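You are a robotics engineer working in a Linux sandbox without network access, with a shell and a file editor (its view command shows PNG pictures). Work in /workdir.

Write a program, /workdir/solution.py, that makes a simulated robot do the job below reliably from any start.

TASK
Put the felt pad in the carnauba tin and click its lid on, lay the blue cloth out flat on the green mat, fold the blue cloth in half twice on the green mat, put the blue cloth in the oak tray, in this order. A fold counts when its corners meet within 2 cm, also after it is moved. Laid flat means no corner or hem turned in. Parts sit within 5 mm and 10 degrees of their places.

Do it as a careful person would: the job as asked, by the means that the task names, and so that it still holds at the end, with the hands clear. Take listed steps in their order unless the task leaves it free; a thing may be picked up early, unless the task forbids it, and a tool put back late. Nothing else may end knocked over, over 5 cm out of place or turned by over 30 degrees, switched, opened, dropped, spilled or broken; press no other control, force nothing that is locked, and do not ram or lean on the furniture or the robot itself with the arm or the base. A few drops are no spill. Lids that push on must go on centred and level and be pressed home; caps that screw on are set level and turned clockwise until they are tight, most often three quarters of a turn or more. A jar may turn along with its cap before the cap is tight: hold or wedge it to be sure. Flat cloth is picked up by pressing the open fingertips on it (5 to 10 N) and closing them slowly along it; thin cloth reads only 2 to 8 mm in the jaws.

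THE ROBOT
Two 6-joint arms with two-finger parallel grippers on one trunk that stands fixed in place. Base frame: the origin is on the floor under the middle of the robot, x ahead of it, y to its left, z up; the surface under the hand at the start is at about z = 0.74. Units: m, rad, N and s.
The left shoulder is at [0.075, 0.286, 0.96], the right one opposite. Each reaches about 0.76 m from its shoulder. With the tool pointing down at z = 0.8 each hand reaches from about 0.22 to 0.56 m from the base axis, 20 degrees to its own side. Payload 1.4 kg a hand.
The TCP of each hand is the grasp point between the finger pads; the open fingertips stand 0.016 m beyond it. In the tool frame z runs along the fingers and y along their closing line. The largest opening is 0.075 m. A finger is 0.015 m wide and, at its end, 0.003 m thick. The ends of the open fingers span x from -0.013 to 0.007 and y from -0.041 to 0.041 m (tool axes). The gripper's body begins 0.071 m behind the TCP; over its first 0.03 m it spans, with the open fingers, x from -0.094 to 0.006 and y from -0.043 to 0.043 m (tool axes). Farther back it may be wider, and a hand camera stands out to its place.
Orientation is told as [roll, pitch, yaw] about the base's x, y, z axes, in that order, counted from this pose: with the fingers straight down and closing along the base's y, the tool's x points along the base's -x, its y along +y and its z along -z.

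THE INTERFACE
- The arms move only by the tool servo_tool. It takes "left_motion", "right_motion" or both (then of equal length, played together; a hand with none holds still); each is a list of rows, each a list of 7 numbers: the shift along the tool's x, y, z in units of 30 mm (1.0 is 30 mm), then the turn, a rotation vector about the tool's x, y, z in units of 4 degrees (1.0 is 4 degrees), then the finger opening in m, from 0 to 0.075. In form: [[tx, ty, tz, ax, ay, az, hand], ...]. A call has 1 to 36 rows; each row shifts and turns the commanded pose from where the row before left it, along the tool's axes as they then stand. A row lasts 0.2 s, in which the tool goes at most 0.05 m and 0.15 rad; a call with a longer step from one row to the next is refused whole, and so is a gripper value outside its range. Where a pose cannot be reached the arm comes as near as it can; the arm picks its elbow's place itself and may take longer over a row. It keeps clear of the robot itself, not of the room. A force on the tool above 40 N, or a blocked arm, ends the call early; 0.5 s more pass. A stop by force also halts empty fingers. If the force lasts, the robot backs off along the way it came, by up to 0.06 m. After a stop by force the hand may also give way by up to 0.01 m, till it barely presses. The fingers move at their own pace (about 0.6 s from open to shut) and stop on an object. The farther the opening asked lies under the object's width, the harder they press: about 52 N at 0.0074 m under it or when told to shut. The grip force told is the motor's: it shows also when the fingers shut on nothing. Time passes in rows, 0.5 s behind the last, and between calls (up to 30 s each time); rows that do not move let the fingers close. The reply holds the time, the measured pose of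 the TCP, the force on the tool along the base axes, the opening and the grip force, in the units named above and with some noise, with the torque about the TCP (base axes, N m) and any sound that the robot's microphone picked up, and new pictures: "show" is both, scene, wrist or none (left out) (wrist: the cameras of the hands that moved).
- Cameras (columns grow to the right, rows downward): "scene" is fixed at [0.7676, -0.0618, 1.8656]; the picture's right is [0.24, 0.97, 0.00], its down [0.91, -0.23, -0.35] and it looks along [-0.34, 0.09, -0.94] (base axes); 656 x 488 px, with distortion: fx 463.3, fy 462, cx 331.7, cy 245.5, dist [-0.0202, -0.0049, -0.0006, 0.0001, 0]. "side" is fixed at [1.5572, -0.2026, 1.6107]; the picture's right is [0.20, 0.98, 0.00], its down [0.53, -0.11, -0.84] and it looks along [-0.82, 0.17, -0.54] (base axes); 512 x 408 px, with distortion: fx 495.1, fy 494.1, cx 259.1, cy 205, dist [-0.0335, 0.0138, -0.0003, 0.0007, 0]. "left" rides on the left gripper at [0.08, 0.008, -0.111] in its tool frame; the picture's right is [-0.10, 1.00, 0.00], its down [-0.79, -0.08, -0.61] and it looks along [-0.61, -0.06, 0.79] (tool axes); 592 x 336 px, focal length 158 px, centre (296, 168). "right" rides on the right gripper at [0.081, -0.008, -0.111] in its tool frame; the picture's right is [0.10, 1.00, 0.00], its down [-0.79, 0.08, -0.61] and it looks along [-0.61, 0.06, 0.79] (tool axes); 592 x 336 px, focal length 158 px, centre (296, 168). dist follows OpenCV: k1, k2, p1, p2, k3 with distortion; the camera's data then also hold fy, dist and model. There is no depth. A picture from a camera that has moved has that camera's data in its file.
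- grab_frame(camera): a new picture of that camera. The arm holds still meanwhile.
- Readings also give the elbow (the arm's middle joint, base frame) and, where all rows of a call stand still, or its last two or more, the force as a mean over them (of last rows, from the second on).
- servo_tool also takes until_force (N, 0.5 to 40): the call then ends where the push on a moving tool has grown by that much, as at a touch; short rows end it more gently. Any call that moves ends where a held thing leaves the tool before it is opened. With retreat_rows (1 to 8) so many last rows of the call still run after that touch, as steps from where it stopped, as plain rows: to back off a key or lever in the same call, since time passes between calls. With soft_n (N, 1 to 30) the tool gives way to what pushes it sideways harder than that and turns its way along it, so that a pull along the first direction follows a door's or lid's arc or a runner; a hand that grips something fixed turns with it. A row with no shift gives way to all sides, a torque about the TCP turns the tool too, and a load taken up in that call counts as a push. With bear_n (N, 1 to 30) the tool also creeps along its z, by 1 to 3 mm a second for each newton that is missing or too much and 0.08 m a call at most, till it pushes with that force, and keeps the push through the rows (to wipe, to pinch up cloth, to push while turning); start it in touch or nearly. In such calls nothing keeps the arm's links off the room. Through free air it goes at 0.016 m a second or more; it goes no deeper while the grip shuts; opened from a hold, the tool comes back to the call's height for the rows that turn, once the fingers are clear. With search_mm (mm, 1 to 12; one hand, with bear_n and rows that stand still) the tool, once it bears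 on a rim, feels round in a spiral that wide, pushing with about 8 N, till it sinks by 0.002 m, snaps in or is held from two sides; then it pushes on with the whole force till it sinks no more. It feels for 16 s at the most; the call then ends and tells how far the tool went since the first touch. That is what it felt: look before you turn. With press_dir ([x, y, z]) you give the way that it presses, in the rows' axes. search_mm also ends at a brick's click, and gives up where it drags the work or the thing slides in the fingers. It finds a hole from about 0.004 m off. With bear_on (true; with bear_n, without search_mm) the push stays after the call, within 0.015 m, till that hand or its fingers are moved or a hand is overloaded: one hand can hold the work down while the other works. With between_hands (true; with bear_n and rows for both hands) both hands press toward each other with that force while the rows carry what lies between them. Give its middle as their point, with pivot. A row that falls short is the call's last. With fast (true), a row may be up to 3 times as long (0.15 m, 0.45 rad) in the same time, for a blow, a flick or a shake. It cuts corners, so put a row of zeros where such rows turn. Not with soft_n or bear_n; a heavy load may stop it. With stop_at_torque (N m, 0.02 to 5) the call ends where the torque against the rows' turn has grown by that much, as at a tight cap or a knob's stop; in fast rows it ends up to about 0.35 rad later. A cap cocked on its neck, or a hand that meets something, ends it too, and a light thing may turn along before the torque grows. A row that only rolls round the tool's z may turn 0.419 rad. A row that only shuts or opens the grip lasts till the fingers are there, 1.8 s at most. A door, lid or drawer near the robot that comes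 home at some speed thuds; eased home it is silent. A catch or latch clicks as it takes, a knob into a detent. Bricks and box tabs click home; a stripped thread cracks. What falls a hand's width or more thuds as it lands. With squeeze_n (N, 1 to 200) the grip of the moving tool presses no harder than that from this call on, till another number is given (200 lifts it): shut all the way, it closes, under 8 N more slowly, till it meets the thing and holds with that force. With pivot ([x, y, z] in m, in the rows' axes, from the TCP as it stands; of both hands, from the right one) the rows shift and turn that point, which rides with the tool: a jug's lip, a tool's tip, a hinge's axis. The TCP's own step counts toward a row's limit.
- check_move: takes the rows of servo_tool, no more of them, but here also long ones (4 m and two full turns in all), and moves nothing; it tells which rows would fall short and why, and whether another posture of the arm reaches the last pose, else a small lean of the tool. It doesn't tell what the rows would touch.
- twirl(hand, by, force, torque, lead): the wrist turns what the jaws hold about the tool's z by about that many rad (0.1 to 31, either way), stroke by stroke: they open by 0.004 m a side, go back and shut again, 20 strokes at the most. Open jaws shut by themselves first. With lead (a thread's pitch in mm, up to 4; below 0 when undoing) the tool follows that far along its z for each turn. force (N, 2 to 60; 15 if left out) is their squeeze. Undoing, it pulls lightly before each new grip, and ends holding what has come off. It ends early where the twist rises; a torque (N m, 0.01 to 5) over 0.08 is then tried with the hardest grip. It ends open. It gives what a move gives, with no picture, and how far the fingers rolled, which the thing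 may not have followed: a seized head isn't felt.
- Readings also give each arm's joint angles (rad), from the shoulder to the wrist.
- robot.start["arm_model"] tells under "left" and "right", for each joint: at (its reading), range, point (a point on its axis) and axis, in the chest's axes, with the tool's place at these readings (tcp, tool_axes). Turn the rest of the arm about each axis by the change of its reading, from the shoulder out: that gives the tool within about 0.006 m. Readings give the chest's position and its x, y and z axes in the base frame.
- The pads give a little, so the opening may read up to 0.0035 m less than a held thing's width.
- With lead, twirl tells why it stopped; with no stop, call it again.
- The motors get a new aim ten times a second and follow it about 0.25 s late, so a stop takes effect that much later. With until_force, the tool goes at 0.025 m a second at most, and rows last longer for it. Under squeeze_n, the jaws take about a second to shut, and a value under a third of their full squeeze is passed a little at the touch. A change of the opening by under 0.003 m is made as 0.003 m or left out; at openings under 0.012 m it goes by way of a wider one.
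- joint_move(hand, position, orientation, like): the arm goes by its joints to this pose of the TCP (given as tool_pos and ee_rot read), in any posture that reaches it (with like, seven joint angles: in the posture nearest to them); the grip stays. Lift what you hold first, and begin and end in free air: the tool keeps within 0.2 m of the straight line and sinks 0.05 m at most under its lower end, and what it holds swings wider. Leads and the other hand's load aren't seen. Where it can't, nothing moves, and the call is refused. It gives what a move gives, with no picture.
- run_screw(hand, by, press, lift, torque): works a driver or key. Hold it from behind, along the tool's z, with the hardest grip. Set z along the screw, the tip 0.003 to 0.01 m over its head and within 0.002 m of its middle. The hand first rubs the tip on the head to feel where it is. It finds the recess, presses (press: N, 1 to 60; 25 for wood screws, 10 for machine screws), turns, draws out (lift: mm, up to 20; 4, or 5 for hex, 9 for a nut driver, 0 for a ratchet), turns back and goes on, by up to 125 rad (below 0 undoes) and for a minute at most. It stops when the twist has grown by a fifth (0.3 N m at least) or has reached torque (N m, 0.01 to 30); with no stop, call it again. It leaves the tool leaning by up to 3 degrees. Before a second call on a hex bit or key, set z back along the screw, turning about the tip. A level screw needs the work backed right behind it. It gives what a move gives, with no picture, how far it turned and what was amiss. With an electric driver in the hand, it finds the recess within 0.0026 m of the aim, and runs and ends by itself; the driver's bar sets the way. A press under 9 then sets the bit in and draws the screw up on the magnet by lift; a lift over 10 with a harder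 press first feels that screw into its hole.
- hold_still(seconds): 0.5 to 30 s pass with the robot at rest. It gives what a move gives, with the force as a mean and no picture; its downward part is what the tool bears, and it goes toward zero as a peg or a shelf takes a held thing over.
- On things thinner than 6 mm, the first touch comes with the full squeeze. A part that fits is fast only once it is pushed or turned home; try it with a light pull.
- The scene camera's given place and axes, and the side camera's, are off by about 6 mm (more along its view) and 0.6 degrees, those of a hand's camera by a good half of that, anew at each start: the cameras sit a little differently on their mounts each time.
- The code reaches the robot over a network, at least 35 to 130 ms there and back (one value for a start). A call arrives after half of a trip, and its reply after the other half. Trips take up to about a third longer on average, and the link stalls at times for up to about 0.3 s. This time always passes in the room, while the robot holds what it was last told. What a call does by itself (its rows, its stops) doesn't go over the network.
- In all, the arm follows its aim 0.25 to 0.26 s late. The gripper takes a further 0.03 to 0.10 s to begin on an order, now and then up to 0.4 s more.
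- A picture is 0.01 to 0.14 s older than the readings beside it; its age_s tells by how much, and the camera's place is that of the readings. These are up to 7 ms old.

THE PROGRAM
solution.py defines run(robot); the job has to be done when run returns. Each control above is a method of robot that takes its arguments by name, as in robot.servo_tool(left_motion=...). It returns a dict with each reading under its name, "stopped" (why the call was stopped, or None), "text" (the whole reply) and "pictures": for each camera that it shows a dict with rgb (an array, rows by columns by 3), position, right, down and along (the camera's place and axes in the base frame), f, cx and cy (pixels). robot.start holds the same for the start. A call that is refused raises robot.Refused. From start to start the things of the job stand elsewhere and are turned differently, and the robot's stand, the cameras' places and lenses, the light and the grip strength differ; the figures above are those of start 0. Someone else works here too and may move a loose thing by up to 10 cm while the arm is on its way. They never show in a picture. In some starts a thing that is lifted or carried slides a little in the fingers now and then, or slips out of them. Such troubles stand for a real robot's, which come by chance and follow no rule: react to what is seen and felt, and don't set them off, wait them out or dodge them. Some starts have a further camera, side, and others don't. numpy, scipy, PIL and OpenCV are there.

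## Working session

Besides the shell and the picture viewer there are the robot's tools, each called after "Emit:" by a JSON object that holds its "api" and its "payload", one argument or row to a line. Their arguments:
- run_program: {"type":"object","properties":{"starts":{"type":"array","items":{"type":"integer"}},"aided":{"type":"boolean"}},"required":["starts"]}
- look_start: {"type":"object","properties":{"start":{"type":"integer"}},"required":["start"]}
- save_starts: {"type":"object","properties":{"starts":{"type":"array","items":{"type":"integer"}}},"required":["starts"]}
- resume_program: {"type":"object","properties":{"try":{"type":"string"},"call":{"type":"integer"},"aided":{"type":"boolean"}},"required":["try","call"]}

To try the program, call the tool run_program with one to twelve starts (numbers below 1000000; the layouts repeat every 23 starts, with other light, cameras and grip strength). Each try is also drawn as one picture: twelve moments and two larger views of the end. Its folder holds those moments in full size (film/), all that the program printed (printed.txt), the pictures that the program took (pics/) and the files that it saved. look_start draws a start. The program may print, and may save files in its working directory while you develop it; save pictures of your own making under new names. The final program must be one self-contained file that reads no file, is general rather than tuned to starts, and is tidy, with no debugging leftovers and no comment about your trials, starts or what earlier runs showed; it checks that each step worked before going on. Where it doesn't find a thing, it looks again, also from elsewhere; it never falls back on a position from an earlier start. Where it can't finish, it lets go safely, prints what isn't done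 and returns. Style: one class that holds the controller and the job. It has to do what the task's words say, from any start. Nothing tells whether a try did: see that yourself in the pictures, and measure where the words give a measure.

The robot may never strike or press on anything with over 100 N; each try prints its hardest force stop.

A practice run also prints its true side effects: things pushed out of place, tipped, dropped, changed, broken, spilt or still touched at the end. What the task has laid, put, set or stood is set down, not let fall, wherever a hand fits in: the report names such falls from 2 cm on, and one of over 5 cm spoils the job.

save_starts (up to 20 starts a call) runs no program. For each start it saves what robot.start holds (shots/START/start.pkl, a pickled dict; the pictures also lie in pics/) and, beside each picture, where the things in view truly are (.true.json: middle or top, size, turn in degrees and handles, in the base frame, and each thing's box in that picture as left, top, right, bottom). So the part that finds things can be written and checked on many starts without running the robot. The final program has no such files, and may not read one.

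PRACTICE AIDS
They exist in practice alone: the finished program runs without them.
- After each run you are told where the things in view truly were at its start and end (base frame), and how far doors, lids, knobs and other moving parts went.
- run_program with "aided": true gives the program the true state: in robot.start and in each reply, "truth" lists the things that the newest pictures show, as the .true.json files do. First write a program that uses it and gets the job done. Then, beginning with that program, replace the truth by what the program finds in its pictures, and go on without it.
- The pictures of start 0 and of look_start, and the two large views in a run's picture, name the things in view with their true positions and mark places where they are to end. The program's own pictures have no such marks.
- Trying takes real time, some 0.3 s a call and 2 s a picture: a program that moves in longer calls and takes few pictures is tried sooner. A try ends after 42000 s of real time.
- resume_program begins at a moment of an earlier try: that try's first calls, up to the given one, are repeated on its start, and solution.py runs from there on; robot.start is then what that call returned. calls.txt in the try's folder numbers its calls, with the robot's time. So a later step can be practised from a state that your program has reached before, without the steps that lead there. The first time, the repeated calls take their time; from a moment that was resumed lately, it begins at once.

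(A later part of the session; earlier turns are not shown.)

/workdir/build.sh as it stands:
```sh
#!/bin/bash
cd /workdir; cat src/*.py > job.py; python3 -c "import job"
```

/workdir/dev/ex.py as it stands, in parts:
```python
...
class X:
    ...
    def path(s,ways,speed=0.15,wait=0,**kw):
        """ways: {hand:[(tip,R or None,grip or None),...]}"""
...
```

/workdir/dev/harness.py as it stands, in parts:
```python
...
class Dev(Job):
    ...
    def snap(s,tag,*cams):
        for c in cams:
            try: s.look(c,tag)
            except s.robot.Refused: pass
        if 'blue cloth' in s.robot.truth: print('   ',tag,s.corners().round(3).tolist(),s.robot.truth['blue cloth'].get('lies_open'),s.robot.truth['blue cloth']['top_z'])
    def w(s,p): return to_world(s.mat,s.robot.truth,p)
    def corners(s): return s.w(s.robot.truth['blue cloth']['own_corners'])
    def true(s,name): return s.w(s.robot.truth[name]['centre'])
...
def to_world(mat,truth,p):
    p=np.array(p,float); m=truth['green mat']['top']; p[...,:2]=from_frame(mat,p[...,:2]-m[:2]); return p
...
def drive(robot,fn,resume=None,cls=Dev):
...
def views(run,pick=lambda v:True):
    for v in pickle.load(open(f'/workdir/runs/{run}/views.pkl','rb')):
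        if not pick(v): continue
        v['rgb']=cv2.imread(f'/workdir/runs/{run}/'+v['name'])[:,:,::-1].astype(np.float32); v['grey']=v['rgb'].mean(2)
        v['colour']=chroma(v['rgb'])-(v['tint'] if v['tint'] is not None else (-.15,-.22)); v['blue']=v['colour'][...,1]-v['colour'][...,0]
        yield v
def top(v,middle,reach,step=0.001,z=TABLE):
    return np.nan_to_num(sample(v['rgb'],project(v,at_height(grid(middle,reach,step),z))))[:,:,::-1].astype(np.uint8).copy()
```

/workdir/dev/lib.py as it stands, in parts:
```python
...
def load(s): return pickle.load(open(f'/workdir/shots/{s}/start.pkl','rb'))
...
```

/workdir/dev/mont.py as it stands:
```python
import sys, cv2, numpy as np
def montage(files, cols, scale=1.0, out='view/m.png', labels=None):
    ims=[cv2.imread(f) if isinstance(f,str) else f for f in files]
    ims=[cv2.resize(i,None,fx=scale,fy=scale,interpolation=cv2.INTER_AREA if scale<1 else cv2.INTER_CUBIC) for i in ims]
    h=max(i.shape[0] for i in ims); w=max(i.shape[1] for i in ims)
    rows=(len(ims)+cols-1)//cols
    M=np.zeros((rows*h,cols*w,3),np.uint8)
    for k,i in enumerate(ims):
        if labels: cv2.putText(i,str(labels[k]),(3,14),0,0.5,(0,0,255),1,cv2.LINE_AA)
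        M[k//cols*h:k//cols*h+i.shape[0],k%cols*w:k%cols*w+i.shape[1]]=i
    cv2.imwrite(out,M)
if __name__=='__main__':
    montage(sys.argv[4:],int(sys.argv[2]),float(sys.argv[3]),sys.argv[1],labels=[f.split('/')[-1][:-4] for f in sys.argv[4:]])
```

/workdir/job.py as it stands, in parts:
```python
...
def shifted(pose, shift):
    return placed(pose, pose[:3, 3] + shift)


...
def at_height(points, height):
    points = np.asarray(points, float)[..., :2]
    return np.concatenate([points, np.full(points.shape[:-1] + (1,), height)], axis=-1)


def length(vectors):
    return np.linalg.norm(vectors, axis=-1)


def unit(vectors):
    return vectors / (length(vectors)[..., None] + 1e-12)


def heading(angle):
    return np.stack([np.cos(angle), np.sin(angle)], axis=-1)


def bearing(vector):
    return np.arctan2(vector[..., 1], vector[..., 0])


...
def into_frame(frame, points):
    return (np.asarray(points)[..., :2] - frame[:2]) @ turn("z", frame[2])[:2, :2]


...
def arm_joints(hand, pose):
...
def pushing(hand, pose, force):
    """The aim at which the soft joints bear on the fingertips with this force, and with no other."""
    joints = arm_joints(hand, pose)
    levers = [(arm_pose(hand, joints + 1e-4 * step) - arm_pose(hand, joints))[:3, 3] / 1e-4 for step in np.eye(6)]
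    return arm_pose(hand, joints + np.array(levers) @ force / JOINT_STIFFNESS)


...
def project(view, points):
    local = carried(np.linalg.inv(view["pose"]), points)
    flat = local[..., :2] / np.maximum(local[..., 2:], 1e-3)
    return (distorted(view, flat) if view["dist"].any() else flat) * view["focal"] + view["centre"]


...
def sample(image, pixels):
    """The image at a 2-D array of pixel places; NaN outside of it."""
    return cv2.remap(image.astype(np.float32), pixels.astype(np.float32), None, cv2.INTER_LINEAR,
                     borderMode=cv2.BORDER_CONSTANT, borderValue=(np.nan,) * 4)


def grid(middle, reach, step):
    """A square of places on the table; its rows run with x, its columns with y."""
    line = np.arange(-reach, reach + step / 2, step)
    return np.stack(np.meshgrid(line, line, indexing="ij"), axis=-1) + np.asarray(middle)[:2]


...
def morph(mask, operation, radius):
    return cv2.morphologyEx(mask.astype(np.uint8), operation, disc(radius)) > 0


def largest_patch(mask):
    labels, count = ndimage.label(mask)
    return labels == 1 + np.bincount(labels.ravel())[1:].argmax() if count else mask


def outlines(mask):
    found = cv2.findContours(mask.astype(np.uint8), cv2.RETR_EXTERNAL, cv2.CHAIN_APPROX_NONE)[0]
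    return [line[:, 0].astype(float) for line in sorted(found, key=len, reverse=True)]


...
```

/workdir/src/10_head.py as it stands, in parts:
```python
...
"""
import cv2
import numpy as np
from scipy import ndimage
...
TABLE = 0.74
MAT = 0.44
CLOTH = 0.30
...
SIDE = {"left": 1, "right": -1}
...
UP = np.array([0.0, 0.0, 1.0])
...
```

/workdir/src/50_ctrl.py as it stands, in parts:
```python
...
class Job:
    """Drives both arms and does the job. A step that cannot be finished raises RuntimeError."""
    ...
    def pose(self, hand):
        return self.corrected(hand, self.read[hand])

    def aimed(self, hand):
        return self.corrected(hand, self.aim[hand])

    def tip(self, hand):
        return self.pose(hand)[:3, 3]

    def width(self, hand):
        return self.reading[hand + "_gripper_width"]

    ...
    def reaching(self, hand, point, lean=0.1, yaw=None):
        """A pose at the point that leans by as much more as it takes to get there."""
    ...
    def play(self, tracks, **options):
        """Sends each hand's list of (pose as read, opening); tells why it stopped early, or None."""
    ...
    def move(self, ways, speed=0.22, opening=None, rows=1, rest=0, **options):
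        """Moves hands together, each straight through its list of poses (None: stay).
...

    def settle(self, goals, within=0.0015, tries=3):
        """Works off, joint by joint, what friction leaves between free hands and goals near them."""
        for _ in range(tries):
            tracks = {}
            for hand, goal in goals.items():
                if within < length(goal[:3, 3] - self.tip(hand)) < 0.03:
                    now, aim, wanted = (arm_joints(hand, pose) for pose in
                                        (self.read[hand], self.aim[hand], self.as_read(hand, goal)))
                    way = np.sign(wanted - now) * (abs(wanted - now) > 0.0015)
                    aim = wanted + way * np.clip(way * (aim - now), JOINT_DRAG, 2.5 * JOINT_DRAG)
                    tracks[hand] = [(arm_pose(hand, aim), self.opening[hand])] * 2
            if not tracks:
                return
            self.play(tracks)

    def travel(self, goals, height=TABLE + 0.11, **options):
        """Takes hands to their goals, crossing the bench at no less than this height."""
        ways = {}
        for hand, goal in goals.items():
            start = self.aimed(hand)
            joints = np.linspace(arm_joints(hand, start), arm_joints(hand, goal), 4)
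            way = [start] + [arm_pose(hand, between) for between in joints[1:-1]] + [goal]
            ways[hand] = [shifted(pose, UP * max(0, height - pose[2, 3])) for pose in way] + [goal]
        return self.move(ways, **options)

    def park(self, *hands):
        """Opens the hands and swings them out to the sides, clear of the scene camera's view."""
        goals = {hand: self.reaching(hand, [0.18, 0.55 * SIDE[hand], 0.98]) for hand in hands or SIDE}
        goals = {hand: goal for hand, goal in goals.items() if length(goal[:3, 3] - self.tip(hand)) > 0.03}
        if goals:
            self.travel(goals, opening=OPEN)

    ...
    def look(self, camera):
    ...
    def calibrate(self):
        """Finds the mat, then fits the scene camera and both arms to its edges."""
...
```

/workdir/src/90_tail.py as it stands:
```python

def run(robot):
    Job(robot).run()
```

```bash
cd /workdir && for s in 0 7 23 30 46 53; do echo == $s; grep "^0\|^held\|Error" runs/012_start$s/log.txt; done; sed -n '/^held/,$p' runs/012_start0/log.txt | head -24 | cut -c1-200
```

```text
== 0
held [-0.002  0.002  0.001] 0
0 | 0 | 0 | hook [-7. -0. 29.] 19/0 | pull [-3.  0. 27.] 17/1 | end [ 0.  0. 19.] 0/0
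0 | 2.5 | 0 | hook [-5.  0. 28.] 18/0 | pull [-3.  0. 26.] 17/0 | end [ 0.  0. 19.] 1/0
0 | -2.5 | 0 | hook [-13.   0.  27.] 18/0 | pull [-3.  0. 28.] 18/0 | end [ 0.  0. 19.] 0/0
0 | 0 | 2.5 | hook [-6.  1. 30.] 18/0 | pull [-2. -1. 27.] 17/2 | end [ 0.  0. 19.] 0/0
0 | 0 | -2.5 | hook [-9. -2. 29.] 18/0 | pull [-3. -1. 29.] 17/0 | end [ 0.  0. 19.] 0/0
0 | -3 | 3 | hook [-9.  2. 31.] 18/0 | pull [-3.  1. 26.] 18/0 | end [ 0.  0. 19.] 0/0
0 | 3 | -3 | hook [-5. -3. 31.] 18/0 | pull [-2. -1. 26.] 16/0 | end [ 0.  0. 19.] 1/1
== 7
held [0.001 0.001 0.001] 0
0 | 0 | 0 | hook [-16.  -4.  32.] 19/0 | pull [-4. -3. 33.] 20/0 | end [-1. -1. 27.] 0/0
0 | 2.5 | 0 | hook [-10.  -1.  32.] 19/0 | pull [-2.  0. 28.] 18/1 | end [ 1.  0. 19.] 1/1
0 | -2.5 | 0 | hook [-18.  -1.  32.] 19/0 | pull [-8. -2. 30.] 19/0 | end [ 1.  0. 19.] 1/0
0 | 0 | 2.5 | hook [-14.   2.  32.] 19/0 | pull [-5.  2. 31.] 19/0 | end [ 1.  0. 19.] 1/0
0 | 0 | -2.5 | hook [-13.  -2.  35.] 19/0 | pull [-4. -0. 30.] 19/0 | end [ 0.  0. 19.] 0/0
0 | -3 | 3 | hook [-17.   2.  33.] 19/0 | pull [-6.  3. 31.] 19/0 | end [ 5.  3. 28.] 2/0
0 | 3 | -3 | hook [-11.  -2.  31.] 18/0 | pull [-2. -2. 33.] 17/0 | end [ 1. -1. 27.] 2/3
== 23
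held [0.002 0.001 0.002] 0
0 | 0 | 0 | hook [-9. -1. 26.] 11/0 | pull [-2.  0. 23.] 11/0 | end [ 2.  1. 23.] 2/9
0 | 2.5 | 0 | hook [-6. -1. 26.] 11/1 | pull [-1. -0. 23.] 10/0 | end [ 2. -0. 22.] 1/10
0 | -2.5 | 0 | hook [-10.   0.  26.] 11/0 | pull [-1.  1. 22.] 10/0 | end [ 1.  0. 19.] 1/0
0 | 0 | 2.5 | hook [-7.  2. 28.] 10/0 | pull [-1. -0. 23.] 10/0 | end [ 2.  1. 22.] 1/9
0 | 0 | -2.5 | hook [-6. -3. 28.] 11/0 | pull [ 0.  0. 22.] 8/0 | end [ 0.  0. 20.] 4/0
0 | -3 | 3 | hook [-11.   3.  27.] 7/0 | pull [ 0.  0. 22.] 9/0 | end [ 0.  0. 20.] 3/0
0 | 3 | -3 | hook [-5. -0. 26.] 7/0 | pull [ 0.  0. 21.] 6/0 | end [ 1. -1. 20.] 5/1
== 30
held [-0.001  0.002  0.001] 1
0 | 0 | 0 | hook [-20.  -3.  26.] 10/0 | pull [-4.  0. 26.] 12/0 | end [ 0.  0. 19.] 0/0
0 | 2.5 | 0 | hook [-16.  -1.  26.] 11/0 | pull [-3. -0. 26.] 13/0 | end [ 0. -1. 19.] 1/0
0 | -2.5 | 0 | hook [-24.  -1.  25.] 10/0 | pull [-12.  -2.  26.] 13/0 | end [-3. -0. 27.] 2/0
0 | 0 | 2.5 | hook [-20.  -1.  25.] 11/0 | pull [-6. -0. 26.] 14/0 | end [-1.  1. 19.] 2/0
0 | 0 | -2.5 | hook [-21.  -4.  26.] 11/0 | pull [-7. -2. 27.] 14/0 | end [-1. -1. 27.] 2/0
0 | -3 | 3 | hook [-24.  -1.  25.] 11/0 | pull [-10.  -1.  26.] 14/0 | end [-3. -0. 27.] 2/0
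0 | 3 | -3 | hook [-15.  -5.  27.] 12/0 | pull [-1. -0. 23.] 14/0 | end [ 0. -1. 19.] 1/0
== 46
held [-0.002  0.001  0.   ] 0
0 | 0 | 0 | hook [-7. -0. 26.] 11/1 | pull [-1.  1. 22.] 10/0 | end [ 0.  0. 19.] 1/0
0 | 2.5 | 0 | hook [-1. -0. 31.] 8/0 | pull [ 1. -1. 23.] 11/0 | end [ 5.  1. 23.] 21/8
0 | -2.5 | 0 | hook [-9.  0. 30.] 10/0 | pull [ 2.  1. 27.] 7/7 | end [ 3.  1. 21.] 11/4
0 | 0 | 2.5 | hook [-6.  0. 28.] 1/0 | pull [ 0.  0. 19.] 1/0 | end [ 3.  1. 20.] 10/5
0 | 0 | -2.5 | hook [-6. -2. 28.] 0/0 | pull [ 0.  0. 19.] 1/0 | end [ 2.  1. 20.] 10/5
0 | -3 | 3 | hook [-10.   2.  27.] 1/0 | pull [-0.  1. 19.] 2/0 | end [ 1.  0. 21.] 9/2
0 | 3 | -3 | hook [-3. -3. 27.] 1/0 | pull [12. -4. 28.] 1/0 | end [15. -2. 26.] 10/2
== 53
held [0.001 0.001 0.002] 1
0 | 0 | 0 | hook [-21.  -3.  26.] 10/0 | pull [-8. -1. 26.] 12/0 | end [ 0. -1. 19.] 0/0
0 | 2.5 | 0 | hook [-17.  -1.  26.] 10/0 | pull [-6. -1. 26.] 12/0 | end [ 0.  0. 19.] 0/0
0 | -2.5 | 0 | hook [-21.  -3.  26.] 11/0 | pull [-10.  -1.  26.] 13/0 | end [-1. -0. 19.] 1/1
0 | 0 | 2.5 | hook [-18.  -0.  25.] 11/0 | pull [-7.  1. 25.] 14/0 | end [ 0. -1. 19.] 2/0
0 | 0 | -2.5 | hook [-21.  -3.  26.] 12/0 | pull [-8.  0. 25.] 14/0 | end [-1. -0. 20.] 2/1
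0 | -3 | 3 | hook [-24.   3.  25.] 12/0 | pull [-13.   1.  25.] 15/0 | end [-1.  1. 19.] 4/2
0 | 3 | -3 | hook [-20.  -3.  21.] 39/0 | pull [-20.  -3.  21.] 39/0 | end [-20.  -3.  21.] 39/0
held [-0.002  0.002  0.001] 0
#30 t35+1.3 exp r[ 0.502 -0.445  0.83 ] F[2 0 0] w55.9 g52 
#32 t36+1.3 exp r[ 0.496 -0.445  0.81 ] F[2 0 2] w55.9 g52 
#33 t37+1.0 settle r[ 0.495 -0.444  0.798] F[0 0 1] w55.9 g52 
#34 t38+1.0 settle r[ 0.498 -0.446  0.801] F[0 0 0] w55.9 g52 
#35 t39+1.0 settle r[ 0.496 -0.445  0.799] F[ 0 -1 -1] w55.9 g52 
#37 t40+1.1 settle r[ 0.502 -0.448  0.796] F[1 0 0] w55.9 g51 
#38 t41+1.0 settle r[ 0.502 -0.447  0.795] F[-1  1  0] w55.9 g52 
#39 t42+1.0 settle r[ 0.503 -0.447  0.796] F[-1  1 -1] w55.9 g52 
#41 t46+3.3 exp r[ 0.505 -0.448  0.786] F[ 1 -1  2] w55.9 g52 
0 | 0 | 0 | hook [-7. -0. 29.] 19/0 | pull [-3.  0. 27.] 17/1 | end [ 0.  0. 19.] 0/0
#43 t47+1.5 exp r[ 0.503 -0.447  0.826] F[1 0 0] w55.9 g52 
#45 t48+1.4 exp r[ 0.498 -0.445  0.81 ] F[2 0 0] w55.9 g52 
#46 t50+1.0 settle r[ 0.496 -0.446  0.796] F[-1  0 -1] w55.9 g52 
#47 t50+1.0 settle r[ 0.499 -0.445  0.8  ] F[ 0  0 -1] w55.9 g52 
#48 t52+1.0 settle r[ 0.497 -0.445  0.798] F[2 0 0] w55.9 g52 
#50 t53+1.1 settle r[ 0.502 -0.447  0.794] F[-2  0  0] w55.9 g52 
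#51 t54+1.0 settle r[ 0.503 -0.448  0.797] F[-1  0  0] w55.9 g52 
#52 t55+1.0 settle r[ 0.502 -0.448  0.795] F[0 0 0] w55.9 g52 
#54 t58+3.3 exp r[ 0.505 -0.449  0.787] F[ 1 -1  3] w55.9 g52 
0 | 2.5 | 0 | hook [-5.  0. 28.] 18/0 | pull [-3.  0. 26.] 17/0 | end [ 0.  0. 19.] 1/0
#56 t59+1.5 exp r[ 0.505 -0.448  0.825] F[-1  0  0] w55.9 g52 
#58 t61+1.3 exp r[ 0.494 -0.444  0.812] F[ 3 -2  0] w55.9 g52 
#59 t62+1.0 settle r[ 0.491 -0.444  0.797] F[ 0 -1  0] w55.9 g52 
```

```bash
cd /workdir && cat > dev/st.py <<'E'
import sys; sys.path.insert(0,'/workdir/dev')
from harness import *
from mont import montage
ims=[np.full((300,300,3),255,np.uint8) for _ in range(6)]
cols=[(255,0,0),(0,160,0),(0,0,255),(0,160,200),(200,0,200),(0,0,0)]
for im in ims:
    for k in range(0,300,50): cv2.line(im,(k,0),(k,300),(220,)*3); cv2.line(im,(0,k),(300,k),(220,)*3)
for c,run in zip(cols,sys.argv[1:]):
    st=pickle.load(open(f'runs/{run}/states.pkl','rb')); h='right'
    ns=[int(l.split()[0][1:]) for l in open(f'runs/{run}/log.txt') if ' settle ' in l]
    for n in ns:
        a,b=st[n-1],st[n]; q0,q1,qa=arm_joints(h,a['read'][h]),arm_joints(h,b['read'][h]),arm_joints(h,b['aim'][h])
        for i in range(6): cv2.circle(ims[i],(int(150+2500*(qa-q0)[i]),int(150-5000*(qa-q1)[i])),2,c,-1)
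montage(ims,3,1,labels=[f'J{i+1} x:20/div y lag:10/div' for i in range(6)])
E
python3 dev/st.py 012_start{0,7,23,30,46,53}
```

```text
(no output)
```

View /workdir/view/m.png

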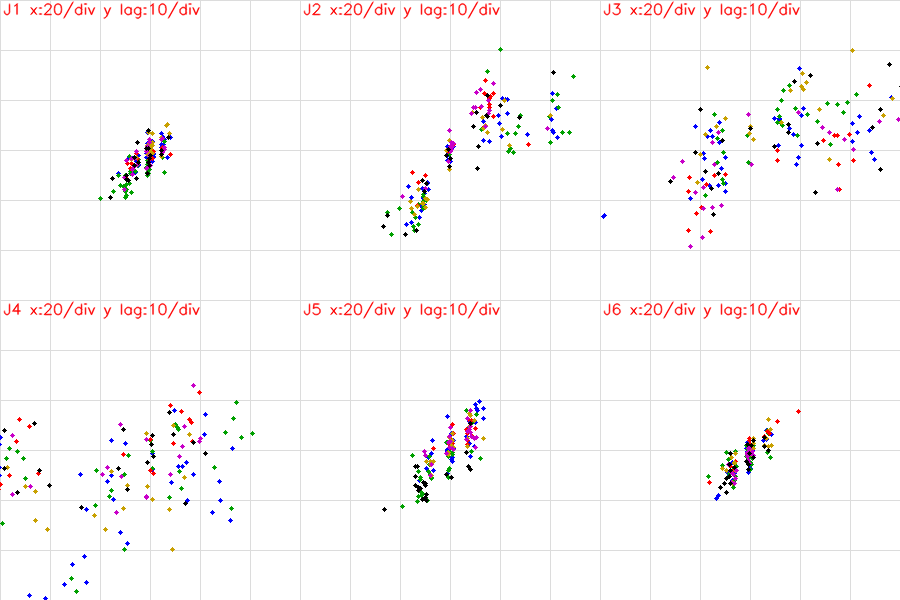

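```bash
cd /workdir && python3 - <<'E'
import re
s=open('src/10_head.py').read()
s=re.sub(r'JOINT_DRAG.*\n','',s)
open('src/10_head.py','w').write(s)
s=open('src/50_ctrl.py').read()
old=s[s.index('    def settle('):s.index('    def travel(')]
s=s.replace(old,'''    def settle(self, goals, within=0.0015, tries=3):
        """Works off what friction leaves between free hands and goals near them."""
        for _ in range(tries):
            misses = {hand: goal[:3, 3] - self.tip(hand) for hand, goal in goals.items()}
            misses = {hand: miss for hand, miss in misses.items() if within < length(miss) < 0.03}
            if not misses:
                return
            self.play({hand: [(shifted(self.aim[hand], 0.85 * miss), self.opening[hand])] * 2
                       for hand, miss in misses.items()})

''')
open('src/50_ctrl.py','w').write(s)
E
./build.sh; python3 dev/mont.py view/m.png 3 0.8 runs/004_start0/x_{00_above_left,03_shut_left,05_lift2_left,06_lift3_side,07_lift4_side,09_done_scene}.png
```

```text
(no output)
```

View /workdir/view/m.png

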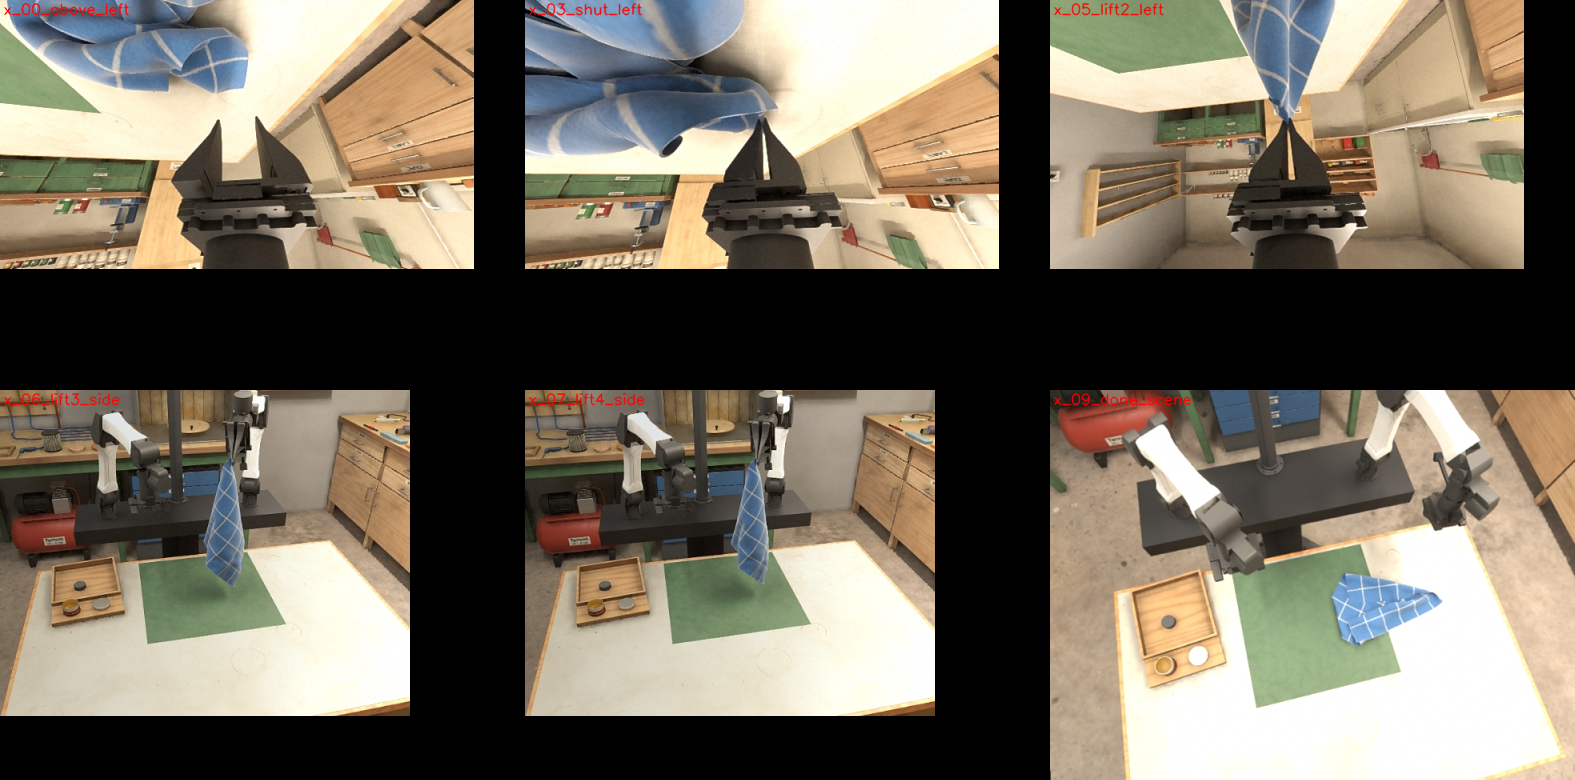

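```bash
cd /workdir && cat > src/42_cloth_vision.py <<'E'
# ---------------------------------------------------------------- the cloth in pictures

def blue_on(view, places, height=TABLE + 0.003):
    return sample(view["blue"], project(view, at_height(places, height))) > 0.28


def cloth_outline(view, mat):
    """Places 2 mm apart round the cloth, anticlockwise; None if it does not show."""
    places = grid(mat[:2] + [0.0, 0.05], 0.6, 0.002)
    blue = blue_on(view, places) & (into_frame(mat, places)[..., 0] > -MAT / 2 - 0.05)
    mask = largest_patch(morph(morph(blue, cv2.MORPH_OPEN, 1), cv2.MORPH_CLOSE, 5))
    if mask.sum() < 1000:
        return None
    line = ndimage.gaussian_filter1d(outlines(mask)[0], 1.5, axis=0, mode="wrap")
    line = places[0, 0] + 0.002 * line[:, ::-1]
    along = np.cumsum(length(line - np.roll(line, 1, axis=0)))
    steps = np.arange(0, along[-1], 0.002)
    return np.stack([np.interp(steps, along, part, period=along[-1]) for part in line.T], axis=-1)


def spread_of(outline):
    """The share of the cloth's area that its outline covers."""
    return cv2.contourArea(outline.astype(np.float32)) / CLOTH ** 2


def tips_of(outline):
    """Where the outline juts out: index, place, inner angle and the way inward."""
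    ahead = unit(np.roll(outline, -20, axis=0) - np.roll(outline, -4, axis=0))
    behind = unit(np.roll(outline, 20, axis=0) - np.roll(outline, 4, axis=0))
    angles = (bearing(behind) - bearing(ahead)) % (2 * np.pi)
    chords = length(np.roll(outline, -14, axis=0) - np.roll(outline, 14, axis=0))
    sharpest = (chords == ndimage.minimum_filter1d(chords, 21, mode="wrap")) & (angles < 2.6)
    return [Tip(index, outline[index], angles[index], heading(bearing(ahead[index]) + angles[index] / 2))
            for index in np.flatnonzero(sharpest)]


E
python3 - <<'E'
s=open('/workdir/src/10_head.py').read()
s=s.replace('import cv2\n','from collections import namedtuple\n\nimport cv2\n')
s=s.rstrip()+'\n\nTip = namedtuple("Tip", "index place angle inward")\n\n\n'
open('/workdir/src/10_head.py','w').write(s)
s=open('/workdir/src/50_ctrl.py').read()
open('/workdir/src/50_ctrl.py','w').write(s.rstrip()+'\n\n')
open('/workdir/src/90_tail.py','w').write('\ndef run(robot):\n    Job(robot).run()\n')
E
cat > src/70_cloth.py <<'E'
    # ------------------------------------------------------------ handling cloth

    def see_cloth(self):
        self.park()
        return cloth_outline(self.look("scene"), self.mat)

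    def over(self, places, height):
        return {hand: self.reaching(hand, at_height(place, TABLE + height)) for hand, place in places.items()}

    def sweep(self, *stations, **options):
        """Takes hands through stations, each of which gives every hand's pose."""
        return self.move({hand: [station[hand] for station in stations] for hand in stations[0]}, **options)

    def pinch(self, places, span=0.034):
        """Pinches the cloth up at each hand's place; tells whether all hands hold it."""
        self.travel(self.over(places, 0.015), opening=span, height=TABLE + 0.08)
        self.settle(self.over(places, 0.012), within=0.003, tries=2)
        down = self.over(places, -0.002)
        self.sweep(down, {hand: pushing(hand, pose, -5 * UP) for hand, pose in down.items()}, rows=2)
        self.sweep(dict.fromkeys(places), opening=0.0, rows=2, squeeze_n=200)
        self.sweep(down, self.over(places, 0.03), rows=2)
        return self.holding(*places)

    def holding(self, *hands):
        return all(self.width(hand) > 0.0008 for hand in hands)

    def let_go(self, *hands, span=0.034):
        self.sweep(dict.fromkeys(hands), opening=span)
        self.sweep({hand: shifted(self.aimed(hand), 0.05 * UP) for hand in hands}, speed=0.12)

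    def line(self, first, second, parts=4):
        """Stations along straight lines between each hand's two points."""
        return [{hand: self.reaching(hand, np.add(np.multiply(first[hand], 1 - part), np.multiply(second[hand], part)))
                 for hand in first} for part in np.arange(1, parts + 1) / parts]

E
./build.sh
cat > solution.py <<'E'
import sys; sys.path.insert(0,'/workdir/dev')
from harness import *
def show(j,tag):
    o=j.see_cloth(); j.snap(tag,'side'); tips=tips_of(o); print(tag,'spread %.2f'%spread_of(o),[(t.place.round(3).tolist(),int(np.degrees(t.angle))) for t in tips]); return o,tips
def hang(j,p):
    h='left'
    if not j.pinch({h:p}): print('EMPTY'); j.let_go(h); return
    x=j.mat[0]-.07; a={h:[x,-.06,1.19]}; b={h:[x,.42,TABLE+.012]}
    j.sweep(*j.line({h:j.tip(h)},{h:[x,.15,1.19]}),*j.line({h:[x,.15,1.19]},a,1),rest=2); j.snap('hang','side','scene')
    j.sweep(*j.line(a,b,6)); j.let_go(h)
def curtain(j,a,b):
    if a.place[1]<b.place[1]: a,b=b,a
    pl={'left':a.place+.02*a.inward,'right':b.place+.02*b.inward}; d=length(pl['left']-pl['right'])
    if not j.pinch(pl): print('EMPTY'); j.let_go(*SIDE); return
    at=lambda x,z:{h:[x,.08+s*d/2,TABLE+z] for h,s in SIDE.items()}; x=j.mat[0]-.19
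    j.sweep(*j.line({h:j.tip(h) for h in SIDE},at(x+.2,.33)),*j.line(at(x+.2,.33),at(x+.35,.33),1),rest=1); j.snap('curtain','side','scene','left')
    j.sweep(*j.line(at(x+.35,.33),at(x,.01),6)); j.let_go(*SIDE)
def exp(j):
    j.calibrate()
    o,tips=show(j,'heap'); t=max(tips,key=lambda t:length(t.place-o.mean(0)))
    hang(j,t.place+.02*t.inward)
    o,tips=show(j,'kite1'); t=min(tips,key=lambda t:t.place[1])
    hang(j,t.place+.02*t.inward)
    o,tips=show(j,'kite2'); a=max(tips,key=lambda t:t.place[1]); b=min(tips,key=lambda t:abs(length(t.place-a.place)-.29)+.02*t.angle)
    curtain(j,a,b); show(j,'curtain1')
def run(robot): drive(robot,exp)
E
cat > dev/cv.py <<'E'
# montage of cloth states: python3 dev/cv.py scale run...
import sys; sys.path.insert(0,'/workdir/dev')
from harness import *
from mont import montage
def state(v,step=.002,reach=.32):
    o=cloth_outline(v,v['mat']); mid=v['mat'][:2] if o is None else (o.min(0)+o.max(0))/2
    im=top(v,mid,reach,step); px=lambda p:tuple(((np.asarray(p)[:2]-mid+reach)/step)[::-1].round().astype(int).tolist())
    if o is not None:
        for t in tips_of(o): cv2.line(im,px(t.place),px(t.place-.015*t.inward),(0,0,0),1)
        cv2.putText(im,'%.2f'%spread_of(o),(3,im.shape[0]-5),0,.45,(0,0,255))
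    if 'blue cloth' in v['truth']:
        for k,c in enumerate(to_world(v['mat'],v['truth'],v['truth']['blue cloth']['own_corners'])): cv2.circle(im,px(c),3,[(0,0,255),(0,255,255),(255,0,255),(0,128,255)][k],-1)
    return im
if __name__=='__main__':
    rows=[[(state(v,float(sys.argv[1]),.25),r.split('start')[1]+':'+str(v['n'])) for v in views(r,lambda v:v['tag']=='see_cloth' and v['camera']=='scene')] for r in sys.argv[2:]]
    n=min(max(map(len,rows)),9); flat=[x for r in rows for x in r+[(np.zeros((9,9,3),np.uint8),'')]*(-len(r)%n)]
    montage([x[0] for x in flat],n,1,labels=[x[1] for x in flat])
E
```

```text
(no output)
```

Emit:
{"api": "run_program", "payload": {
  "starts": [0,1,3,6,7,8],
  "aided": true
}}

```text
start 0: the program ran to its end; ended at 101 s after 65 calls; force stops 0; side effects: none; picture: runs/013_start0/film.png
truly, at the start (base frame, m): felt pad middle [0.379, -0.412, 0.757], turned 95.0 degrees; carnauba tin lid middle [0.506, -0.334, 0.765], turned 5.0 degrees; blue cloth middle [0.497, 0.381, 0.759], its own corners [[0.464, 0.439, 0.741], [0.408, 0.352, 0.753], [0.602, 0.358, 0.741], [0.563, 0.501, 0.741]], 25% lying open; green mat top [0.47, 0.02, 0.74], turned -90.0 degrees; oak tray top [0.355, -0.394, 0.748], turned 95.0 degrees; oak tray middle [0.397, -0.39, 0.756], turned 95.0 degrees; carnauba wax tin middle [0.515, -0.429, 0.769], turned 95.0 degrees
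truly, at the end (base frame, m): felt pad middle [0.379, -0.412, 0.757], turned 95.0 degrees; carnauba tin lid middle [0.506, -0.334, 0.765], turned 5.0 degrees; blue cloth middle [0.384, 0.11, 0.744], its own corners [[0.455, 0.166, 0.741], [0.282, 0.207, 0.774], [0.316, -0.055, 0.744], [0.563, -0.015, 0.741]], 71% lying open; green mat top [0.47, 0.02, 0.74], turned -90.0 degrees; oak tray top [0.355, -0.394, 0.748], turned 95.0 degrees; oak tray middle [0.397, -0.39, 0.756], turned 95.0 degrees; carnauba wax tin middle [0.515, -0.429, 0.769], turned 95.0 degrees
 real 299 cpu 2

start 1: the program ran to its end; ended at 106 s after 65 calls; force stops 0; side effects: none; picture: runs/013_start1/film.png
truly, at the start (base frame, m): felt pad middle [0.47, -0.484, 0.757], turned -41.0 degrees; carnauba tin lid middle [0.431, -0.628, 0.765], turned -131.0 degrees; blue cloth middle [0.507, 0.168, 0.761], its own corners [[0.46, 0.208, 0.741], [0.419, 0.128, 0.759], [0.609, 0.141, 0.741], [0.541, 0.289, 0.741]], 24% lying open; green mat top [0.52, -0.13, 0.74], turned -90.0 degrees; oak tray top [0.499, -0.48, 0.748], turned -41.0 degrees; carnauba wax tin middle [0.359, -0.566, 0.769], turned -41.0 degrees; oak tray middle [0.472, -0.512, 0.756], turned -41.0 degrees
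truly, at the end (base frame, m): felt pad middle [0.47, -0.484, 0.757], turned -41.0 degrees; carnauba tin lid middle [0.431, -0.628, 0.765], turned -131.0 degrees; blue cloth middle [0.364, 0.069, 0.747], its own corners [[0.405, 0.015, 0.741], [0.323, 0.282, 0.744], [0.556, 0.069, 0.743], [0.294, -0.097, 0.741]], 59% lying open; green mat top [0.52, -0.13, 0.74], turned -90.0 degrees; oak tray top [0.499, -0.48, 0.748], turned -41.0 degrees; carnauba wax tin middle [0.359, -0.566, 0.769], turned -41.0 degrees; oak tray middle [0.472, -0.512, 0.756], turned -41.0 degrees
 real 319 cpu 2

start 3: the program ran to its end; ended at 106 s after 66 calls; force stops 0; side effects: none; picture: runs/013_start3/film.png
truly, at the start (base frame, m): felt pad middle [0.401, -0.523, 0.757], turned -14.0 degrees; carnauba tin lid middle [0.433, -0.668, 0.765], turned -104.0 degrees; blue cloth middle [0.461, 0.138, 0.758], its own corners [[0.41, 0.177, 0.741], [0.369, 0.083, 0.746], [0.565, 0.102, 0.741], [0.507, 0.263, 0.741]], 27% lying open; green mat top [0.42, -0.18, 0.74], turned -90.0 degrees; oak tray top [0.426, -0.506, 0.748], turned -14.0 degrees; carnauba wax tin middle [0.34, -0.646, 0.769], turned -14.0 degrees; oak tray middle [0.416, -0.547, 0.756], turned -14.0 degrees
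truly, at the end (base frame, m): felt pad middle [0.401, -0.523, 0.757], turned -14.0 degrees; carnauba tin lid middle [0.433, -0.668, 0.765], turned -104.0 degrees; blue cloth middle [0.296, 0.061, 0.747], its own corners [[0.399, 0.14, 0.741], [0.251, 0.2, 0.765], [0.241, -0.061, 0.741], [0.384, -0.093, 0.771]], 65% lying open; green mat top [0.42, -0.18, 0.74], turned -90.0 degrees; oak tray top [0.426, -0.506, 0.748], turned -14.0 degrees; carnauba wax tin middle [0.34, -0.646, 0.769], turned -14.0 degrees; oak tray middle [0.416, -0.547, 0.756], turned -14.0 degrees
 real 318 cpu 2

start 6: the program ran to its end; ended at 116 s after 67 calls; force stops 0; side effects: none; picture: runs/013_start6/film.png
truly, at the start (base frame, m): felt pad middle [0.442, -0.314, 0.757], turned 86.0 degrees; carnauba tin lid middle [0.579, -0.257, 0.765], turned -4.0 degrees; blue cloth middle [0.55, 0.362, 0.76], its own corners [[0.511, 0.409, 0.741], [0.453, 0.322, 0.748], [0.643, 0.351, 0.741], [0.58, 0.49, 0.741]], 23% lying open; green mat top [0.47, 0.02, 0.74], turned -90.0 degrees; oak tray top [0.421, -0.293, 0.748], turned 86.0 degrees; oak tray middle [0.463, -0.295, 0.756], turned 86.0 degrees; carnauba wax tin middle [0.574, -0.352, 0.769], turned 86.0 degrees
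truly, at the end (base frame, m): felt pad middle [0.442, -0.314, 0.757], turned 86.0 degrees; carnauba tin lid middle [0.579, -0.257, 0.765], turned -4.0 degrees; blue cloth middle [0.345, 0.08, 0.745], its own corners [[0.493, 0.219, 0.741], [0.272, 0.213, 0.78], [0.386, -0.044, 0.744], [0.408, -0.056, 0.741]], 61% lying open; green mat top [0.47, 0.02, 0.74], turned -90.0 degrees; oak tray top [0.421, -0.293, 0.748], turned 86.0 degrees
 real 391 cpu 2

start 7: the program ran to its end; ended at 118 s after 65 calls; force stops 0; side effects: none; picture: runs/013_start7/film.png
truly, at the start (base frame, m): felt pad middle [0.443, -0.473, 0.757], turned 91.0 degrees; carnauba tin lid middle [0.576, -0.406, 0.765], turned 1.0 degrees; blue cloth middle [0.496, 0.241, 0.758], its own corners [[0.444, 0.27, 0.741], [0.416, 0.173, 0.75], [0.589, 0.243, 0.743], [0.544, 0.37, 0.741]], 26% lying open; green mat top [0.47, -0.08, 0.74], turned -90.0 degrees; oak tray top [0.421, -0.454, 0.748], turned 91.0 degrees; oak tray middle [0.463, -0.453, 0.756], turned 91.0 degrees; carnauba wax tin middle [0.578, -0.501, 0.769], turned 91.0 degrees
truly, at the end (base frame, m): felt pad middle [0.443, -0.473, 0.757], turned 91.0 degrees; carnauba tin lid middle [0.576, -0.406, 0.765], turned 1.0 degrees; blue cloth middle [0.356, 0.059, 0.744], its own corners [[0.37, -0.036, 0.742], [0.259, 0.247, 0.761], [0.533, 0.169, 0.741], [0.404, -0.088, 0.742]], 71% lying open; green mat top [0.47, -0.08, 0.74], turned -90.0 degrees; oak tray top [0.421, -0.454, 0.748], turned 91.0 degrees; oak tray middle [0.463, -0.453, 0.756], turned 91.0 degrees
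 real 382 cpu 2

start 8: the program ran to its end; ended at 112 s after 65 calls; force stops 0; side effects: none; picture: runs/013_start8/film.png
truly, at the start (base frame, m): felt pad middle [0.447, -0.412, 0.757], turned -5.0 degrees; carnauba tin lid middle [0.499, -0.552, 0.765], turned -95.0 degrees; blue cloth middle [0.511, 0.252, 0.758], its own corners [[0.465, 0.295, 0.741], [0.431, 0.206, 0.763], [0.603, 0.267, 0.741], [0.583, 0.37, 0.741]], 25% lying open; green mat top [0.47, -0.03, 0.74], turned -90.0 degrees; oak tray top [0.469, -0.392, 0.748], turned -5.0 degrees; carnauba wax tin middle [0.405, -0.543, 0.769], turned -5.0 degrees; oak tray middle [0.465, -0.434, 0.756], turned -5.0 degrees
truly, at the end (base frame, m): felt pad middle [0.447, -0.412, 0.757], turned -5.0 degrees; carnauba tin lid middle [0.499, -0.552, 0.765], turned -95.0 degrees; blue cloth middle [0.413, 0.067, 0.746], its own corners [[0.262, -0.027, 0.765], [0.285, 0.183, 0.76], [0.541, 0.232, 0.741], [0.52, -0.048, 0.742]], 74% lying open; green mat top [0.47, -0.03, 0.74], turned -90.0 degrees; oak tray top [0.469, -0.392, 0.748], turned -5.0 degrees; carnauba wax tin middle [0.405, -0.543, 0.769], turned -5.0 degrees; oak tray middle [0.465, -0.434, 0.756], turned -5.0 degrees
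 real 316 cpu 2
```

```bash
cd /workdir && python3 dev/cv.py .0022 013_start{0,1,3,6,7,8}; sed -n '/heap/,$p' runs/013_start0/log.txt | cut -c1-200
```

```text
    heap [[0.456, 0.423, 0.741], [0.4, 0.336, 0.753], [0.594, 0.341, 0.741], [0.556, 0.484, 0.741]] 0.25 0.804
heap spread 0.26 [([0.411, 0.334], 95), ([0.492, 0.285], 103), ([0.544, 0.294], 125), ([0.585, 0.336], 67), ([0.555, 0.476], 90), ([0.476, 0.466], 122), ([0.421, 0.429], 106)]
#23 t28+4.1 pinch l[0.545 0.463 0.76 ] F[-2  0  0] w34.3 g0 
#24 t29+1.0 settle l[0.541 0.462 0.75 ] F[1 1 1] w34.3 g0 
#25 t30+1.4 sweep l[0.541 0.463 0.742] F[2 0 7] w34.3 g0 
#26 t32+1.8 sweep l[0.541 0.463 0.742] F[ 0 -1  5] w1.9 g52 
#27 t34+1.4 sweep l[0.54  0.462 0.764] F[4 1 1] w1.9 g52 
#28 t39+5.2 sweep l[ 0.387 -0.055  1.189] F[-1  0  0] w1.8 g52 
    hang [[0.421, -0.034, 0.907], [0.397, -0.022, 0.782], [0.345, -0.035, 0.908], [0.414, -0.056, 1.182]] 0.13 1.198
#31 t43+4.4 sweep l[0.387 0.419 0.755] F[-1 -1  1] w1.8 g52 
#32 t44+1.0 sweep l[0.387 0.419 0.754] F[0 0 0] w33.8 g0 
#33 t45+1.2 sweep l[0.387 0.419 0.799] F[ 0  2 -1] w33.8 g0 
#34 t48+3.0 park l[0.178 0.549 0.977] F[ 0  0 -1] w75.0 g0 
    kite1 [[0.38, 0.134, 0.745], [0.479, 0.048, 0.743], [0.361, 0.168, 0.741], [0.404, 0.439, 0.741]] 0.42 0.771
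kite1 spread 0.46 [([0.286, 0.148], 103), ([0.477, 0.051], 81), ([0.405, 0.429], 55), ([0.357, 0.412], 124)]
#37 t54+5.2 pinch l[0.467 0.067 0.759] F[-2  1  1] w33.6 g0 
#38 t55+1.0 settle l[0.466 0.068 0.753] F[-1  1 -1] w33.6 g0 
#39 t56+1.4 sweep l[0.466 0.067 0.741] F[ 3 -2  7] w33.6 g0 
#40 t58+2.0 sweep l[0.466 0.067 0.741] F[0 0 7] w2.2 g52 
#41 t59+1.4 sweep l[0.463 0.069 0.764] F[-3  1  0] w2.2 g52 
#42 t64+4.4 sweep l[ 0.389 -0.056  1.186] F[0 0 0] w2.2 g52 
    hang [[0.411, -0.093, 0.895], [0.396, -0.066, 1.199], [0.34, -0.069, 0.912], [0.448, 0.019, 0.764]] 0.18 1.206
#45 t68+4.4 sweep l[0.387 0.413 0.754] F[-2 -2  1] w2.1 g52 
#46 t69+1.0 sweep l[0.388 0.416 0.754] F[-1  0  0] w34.0 g0 
#47 t70+1.2 sweep l[0.387 0.416 0.798] F[-1 -1  0] w34.0 g0 
#48 t73+3.0 park l[0.179 0.55  0.977] F[0 0 0] w74.5 g0 
    kite2 [[0.403, 0.17, 0.742], [0.406, 0.43, 0.748], [0.494, 0.154, 0.741], [0.39, 0.022, 0.747]] 0.43 0.775
kite2 spread 0.50 [([0.325, 0.064], 125), ([0.388, 0.026], 88), ([0.492, 0.156], 101), ([0.389, 0.438], 46)]
#51 t80+6.5 pinch l[0.389 0.419 0.759] F[ 2  1 -1] w34.5 g0 r[0.476 0.167 0.759] F[ 0 -1  0] w33.6 g0 
#52 t81+1.0 settle l[0.387 0.418 0.751] F[0 0 0] w34.5 g0 r[0.473 0.165 0.753] F[0 1 0] w33.6 g0 
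#53 t83+1.9 sweep l[0.388 0.418 0.742] F[-1  1  6] w34.3 g0 r[0.473 0.166 0.743] F[0 0 5] w33.6 g0 
#54 t85+2.1 sweep l[0.39  0.413 0.742] F[1 0 6] w2.9 g52 r[0.471 0.17  0.743] F[0 0 5] w1.9 g51 
#55 t86+1.4 sweep l[0.384 0.412 0.767] F[ 1 -1 -1] w2.7 g52 r[0.47  0.17  0.769] F[ 2  3 -1] w1.8 g52 
#56 t90+4.0 sweep l[0.614 0.208 1.072] F[ 0  0 -1] w2.5 g52 r[ 0.614 -0.048  1.068] F[-1  0 -1] w1.8 g52 
    curtain [[0.473, 0.204, 0.823], [0.624, 0.203, 1.079], [0.628, -0.05, 1.059], [0.594, -0.057, 0.767]] 0.17 1.093
#60 t94+4.1 sweep l[0.272 0.209 0.754] F[0 0 0] w2.5 g52 r[ 0.272 -0.045  0.751] F[1 2 2] w1.8 g51 
#61 t95+0.9 sweep l[0.268 0.211 0.753] F[0 2 0] w33.4 g0 r[ 0.271 -0.048  0.751] F[ 0 -1  0] w33.8 g0 
#62 t96+1.2 sweep l[0.264 0.214 0.798] F[-1  1 -1] w33.4 g0 r[ 0.266 -0.053  0.798] F[-1 -1 -1] w33.8 g0 
#63 t101+4.3 park l[0.179 0.551 0.979] F[ 0 -1 -1] w75.0 g0 r[ 0.182 -0.55   0.98 ] F[-1  2 -1] w74.5 g0 
    curtain1 [[0.445, 0.15, 0.741], [0.273, 0.192, 0.774], [0.305, -0.07, 0.744], [0.552, -0.032, 0.741]] 0.71 0.78
curtain1 spread 0.83 [([0.272, -0.072], 88), ([0.55, -0.03], 89), ([0.49, 0.203], 132), ([0.243, 0.214], 79)]
RESULT None
```

View /workdir/view/m.png

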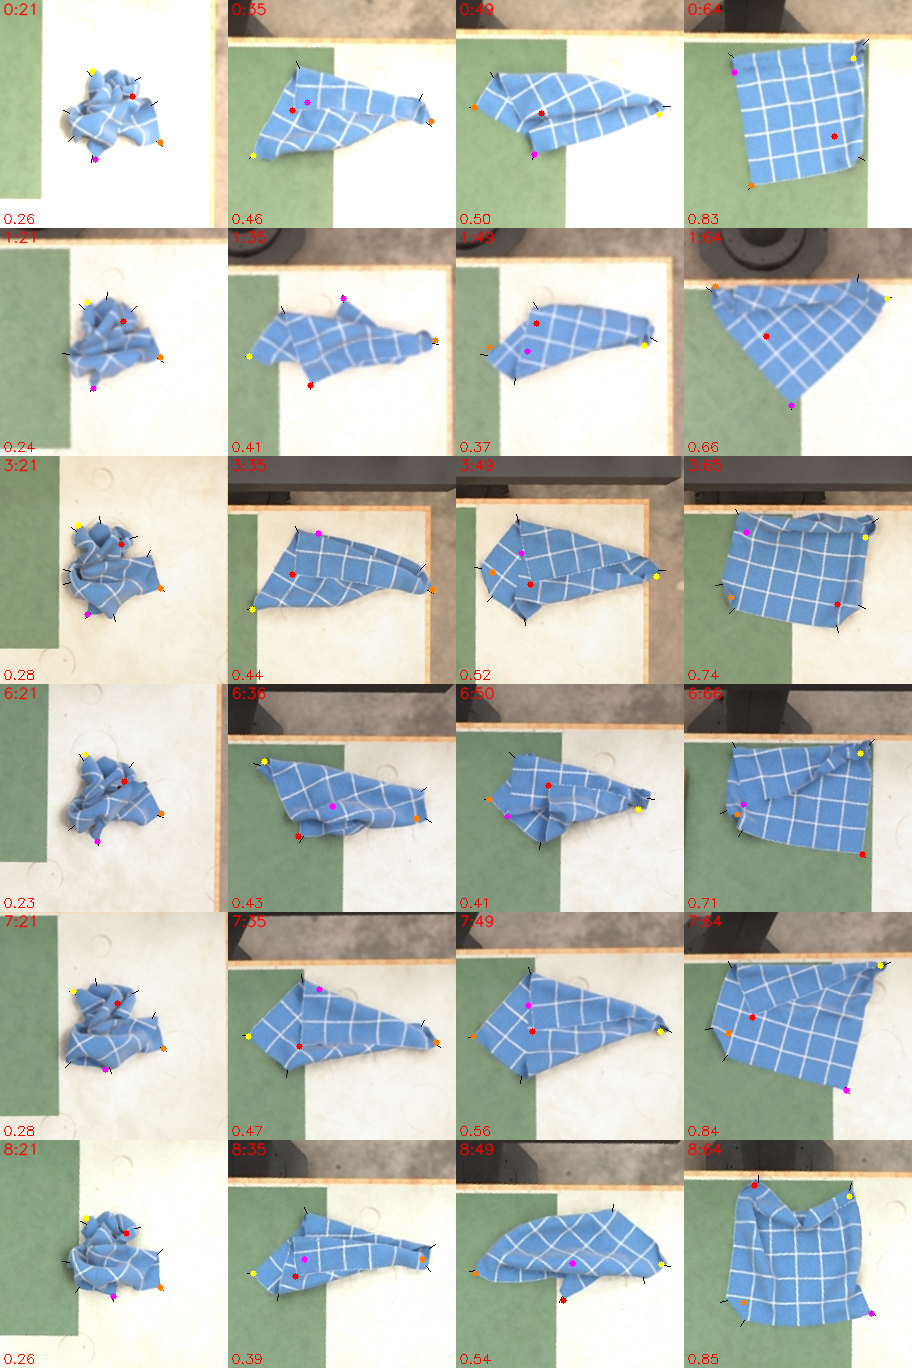

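```bash
cd /workdir && cat > dev/sv.py <<'E'
# side-camera crops: python3 dev/sv.py tags cols run...
import sys; sys.path.insert(0,'/workdir/dev')
from harness import *
from mont import montage
def crop(v,half=.24,size=240):
    t=v['truth']['blue cloth']; c=project(v,np.array(t['centre'])); d=length(np.array(t['centre'])-v['pose'][:3,3]); r=int(half/d*v['focal'][0])
    return cv2.resize(cv2.getRectSubPix(v['rgb'][:,:,::-1].astype(np.uint8).copy(),(2*r,2*r),tuple(map(float,c))),(size,size),interpolation=cv2.INTER_CUBIC)
if __name__=='__main__':
    L=[(crop(v),r.split('start')[1]+':'+str(v['n'])+v['tag']) for tag in sys.argv[1].split(',') for r in sys.argv[3:] for v in views(r,lambda v:v['tag']==tag and v['camera']=='side')]
    montage([x[0] for x in L],int(sys.argv[2]),1,labels=[x[1] for x in L])
E
python3 dev/sv.py curtain,curtain1 6 013_start{0,1,3,6,7,8}; grep -h "    curtain " runs/013_*/log.txt
```

```text
    curtain [[0.473, 0.204, 0.823], [0.624, 0.203, 1.079], [0.628, -0.05, 1.059], [0.594, -0.057, 0.767]] 0.17 1.093
    curtain [[0.656, 0.007, 0.913], [0.679, 0.219, 1.103], [0.716, 0.095, 0.832], [0.646, -0.12, 1.034]] 0.18 1.103
    curtain [[0.493, 0.123, 0.813], [0.58, 0.22, 1.091], [0.52, -0.04, 0.964], [0.59, -0.107, 0.955]] 0.21 1.091
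    curtain [[0.651, 0.211, 0.872], [0.59, 0.208, 1.084], [0.637, -0.046, 0.965], [0.595, -0.081, 0.903]] 0.17 1.1
    curtain [[0.641, -0.046, 0.998], [0.608, 0.221, 1.096], [0.686, 0.128, 0.828], [0.611, -0.097, 0.912]] 0.14 1.099
    curtain [[0.631, -0.014, 1.073], [0.628, 0.176, 1.073], [0.513, 0.191, 0.77], [0.556, -0.091, 0.796]] 0.21 1.083
```

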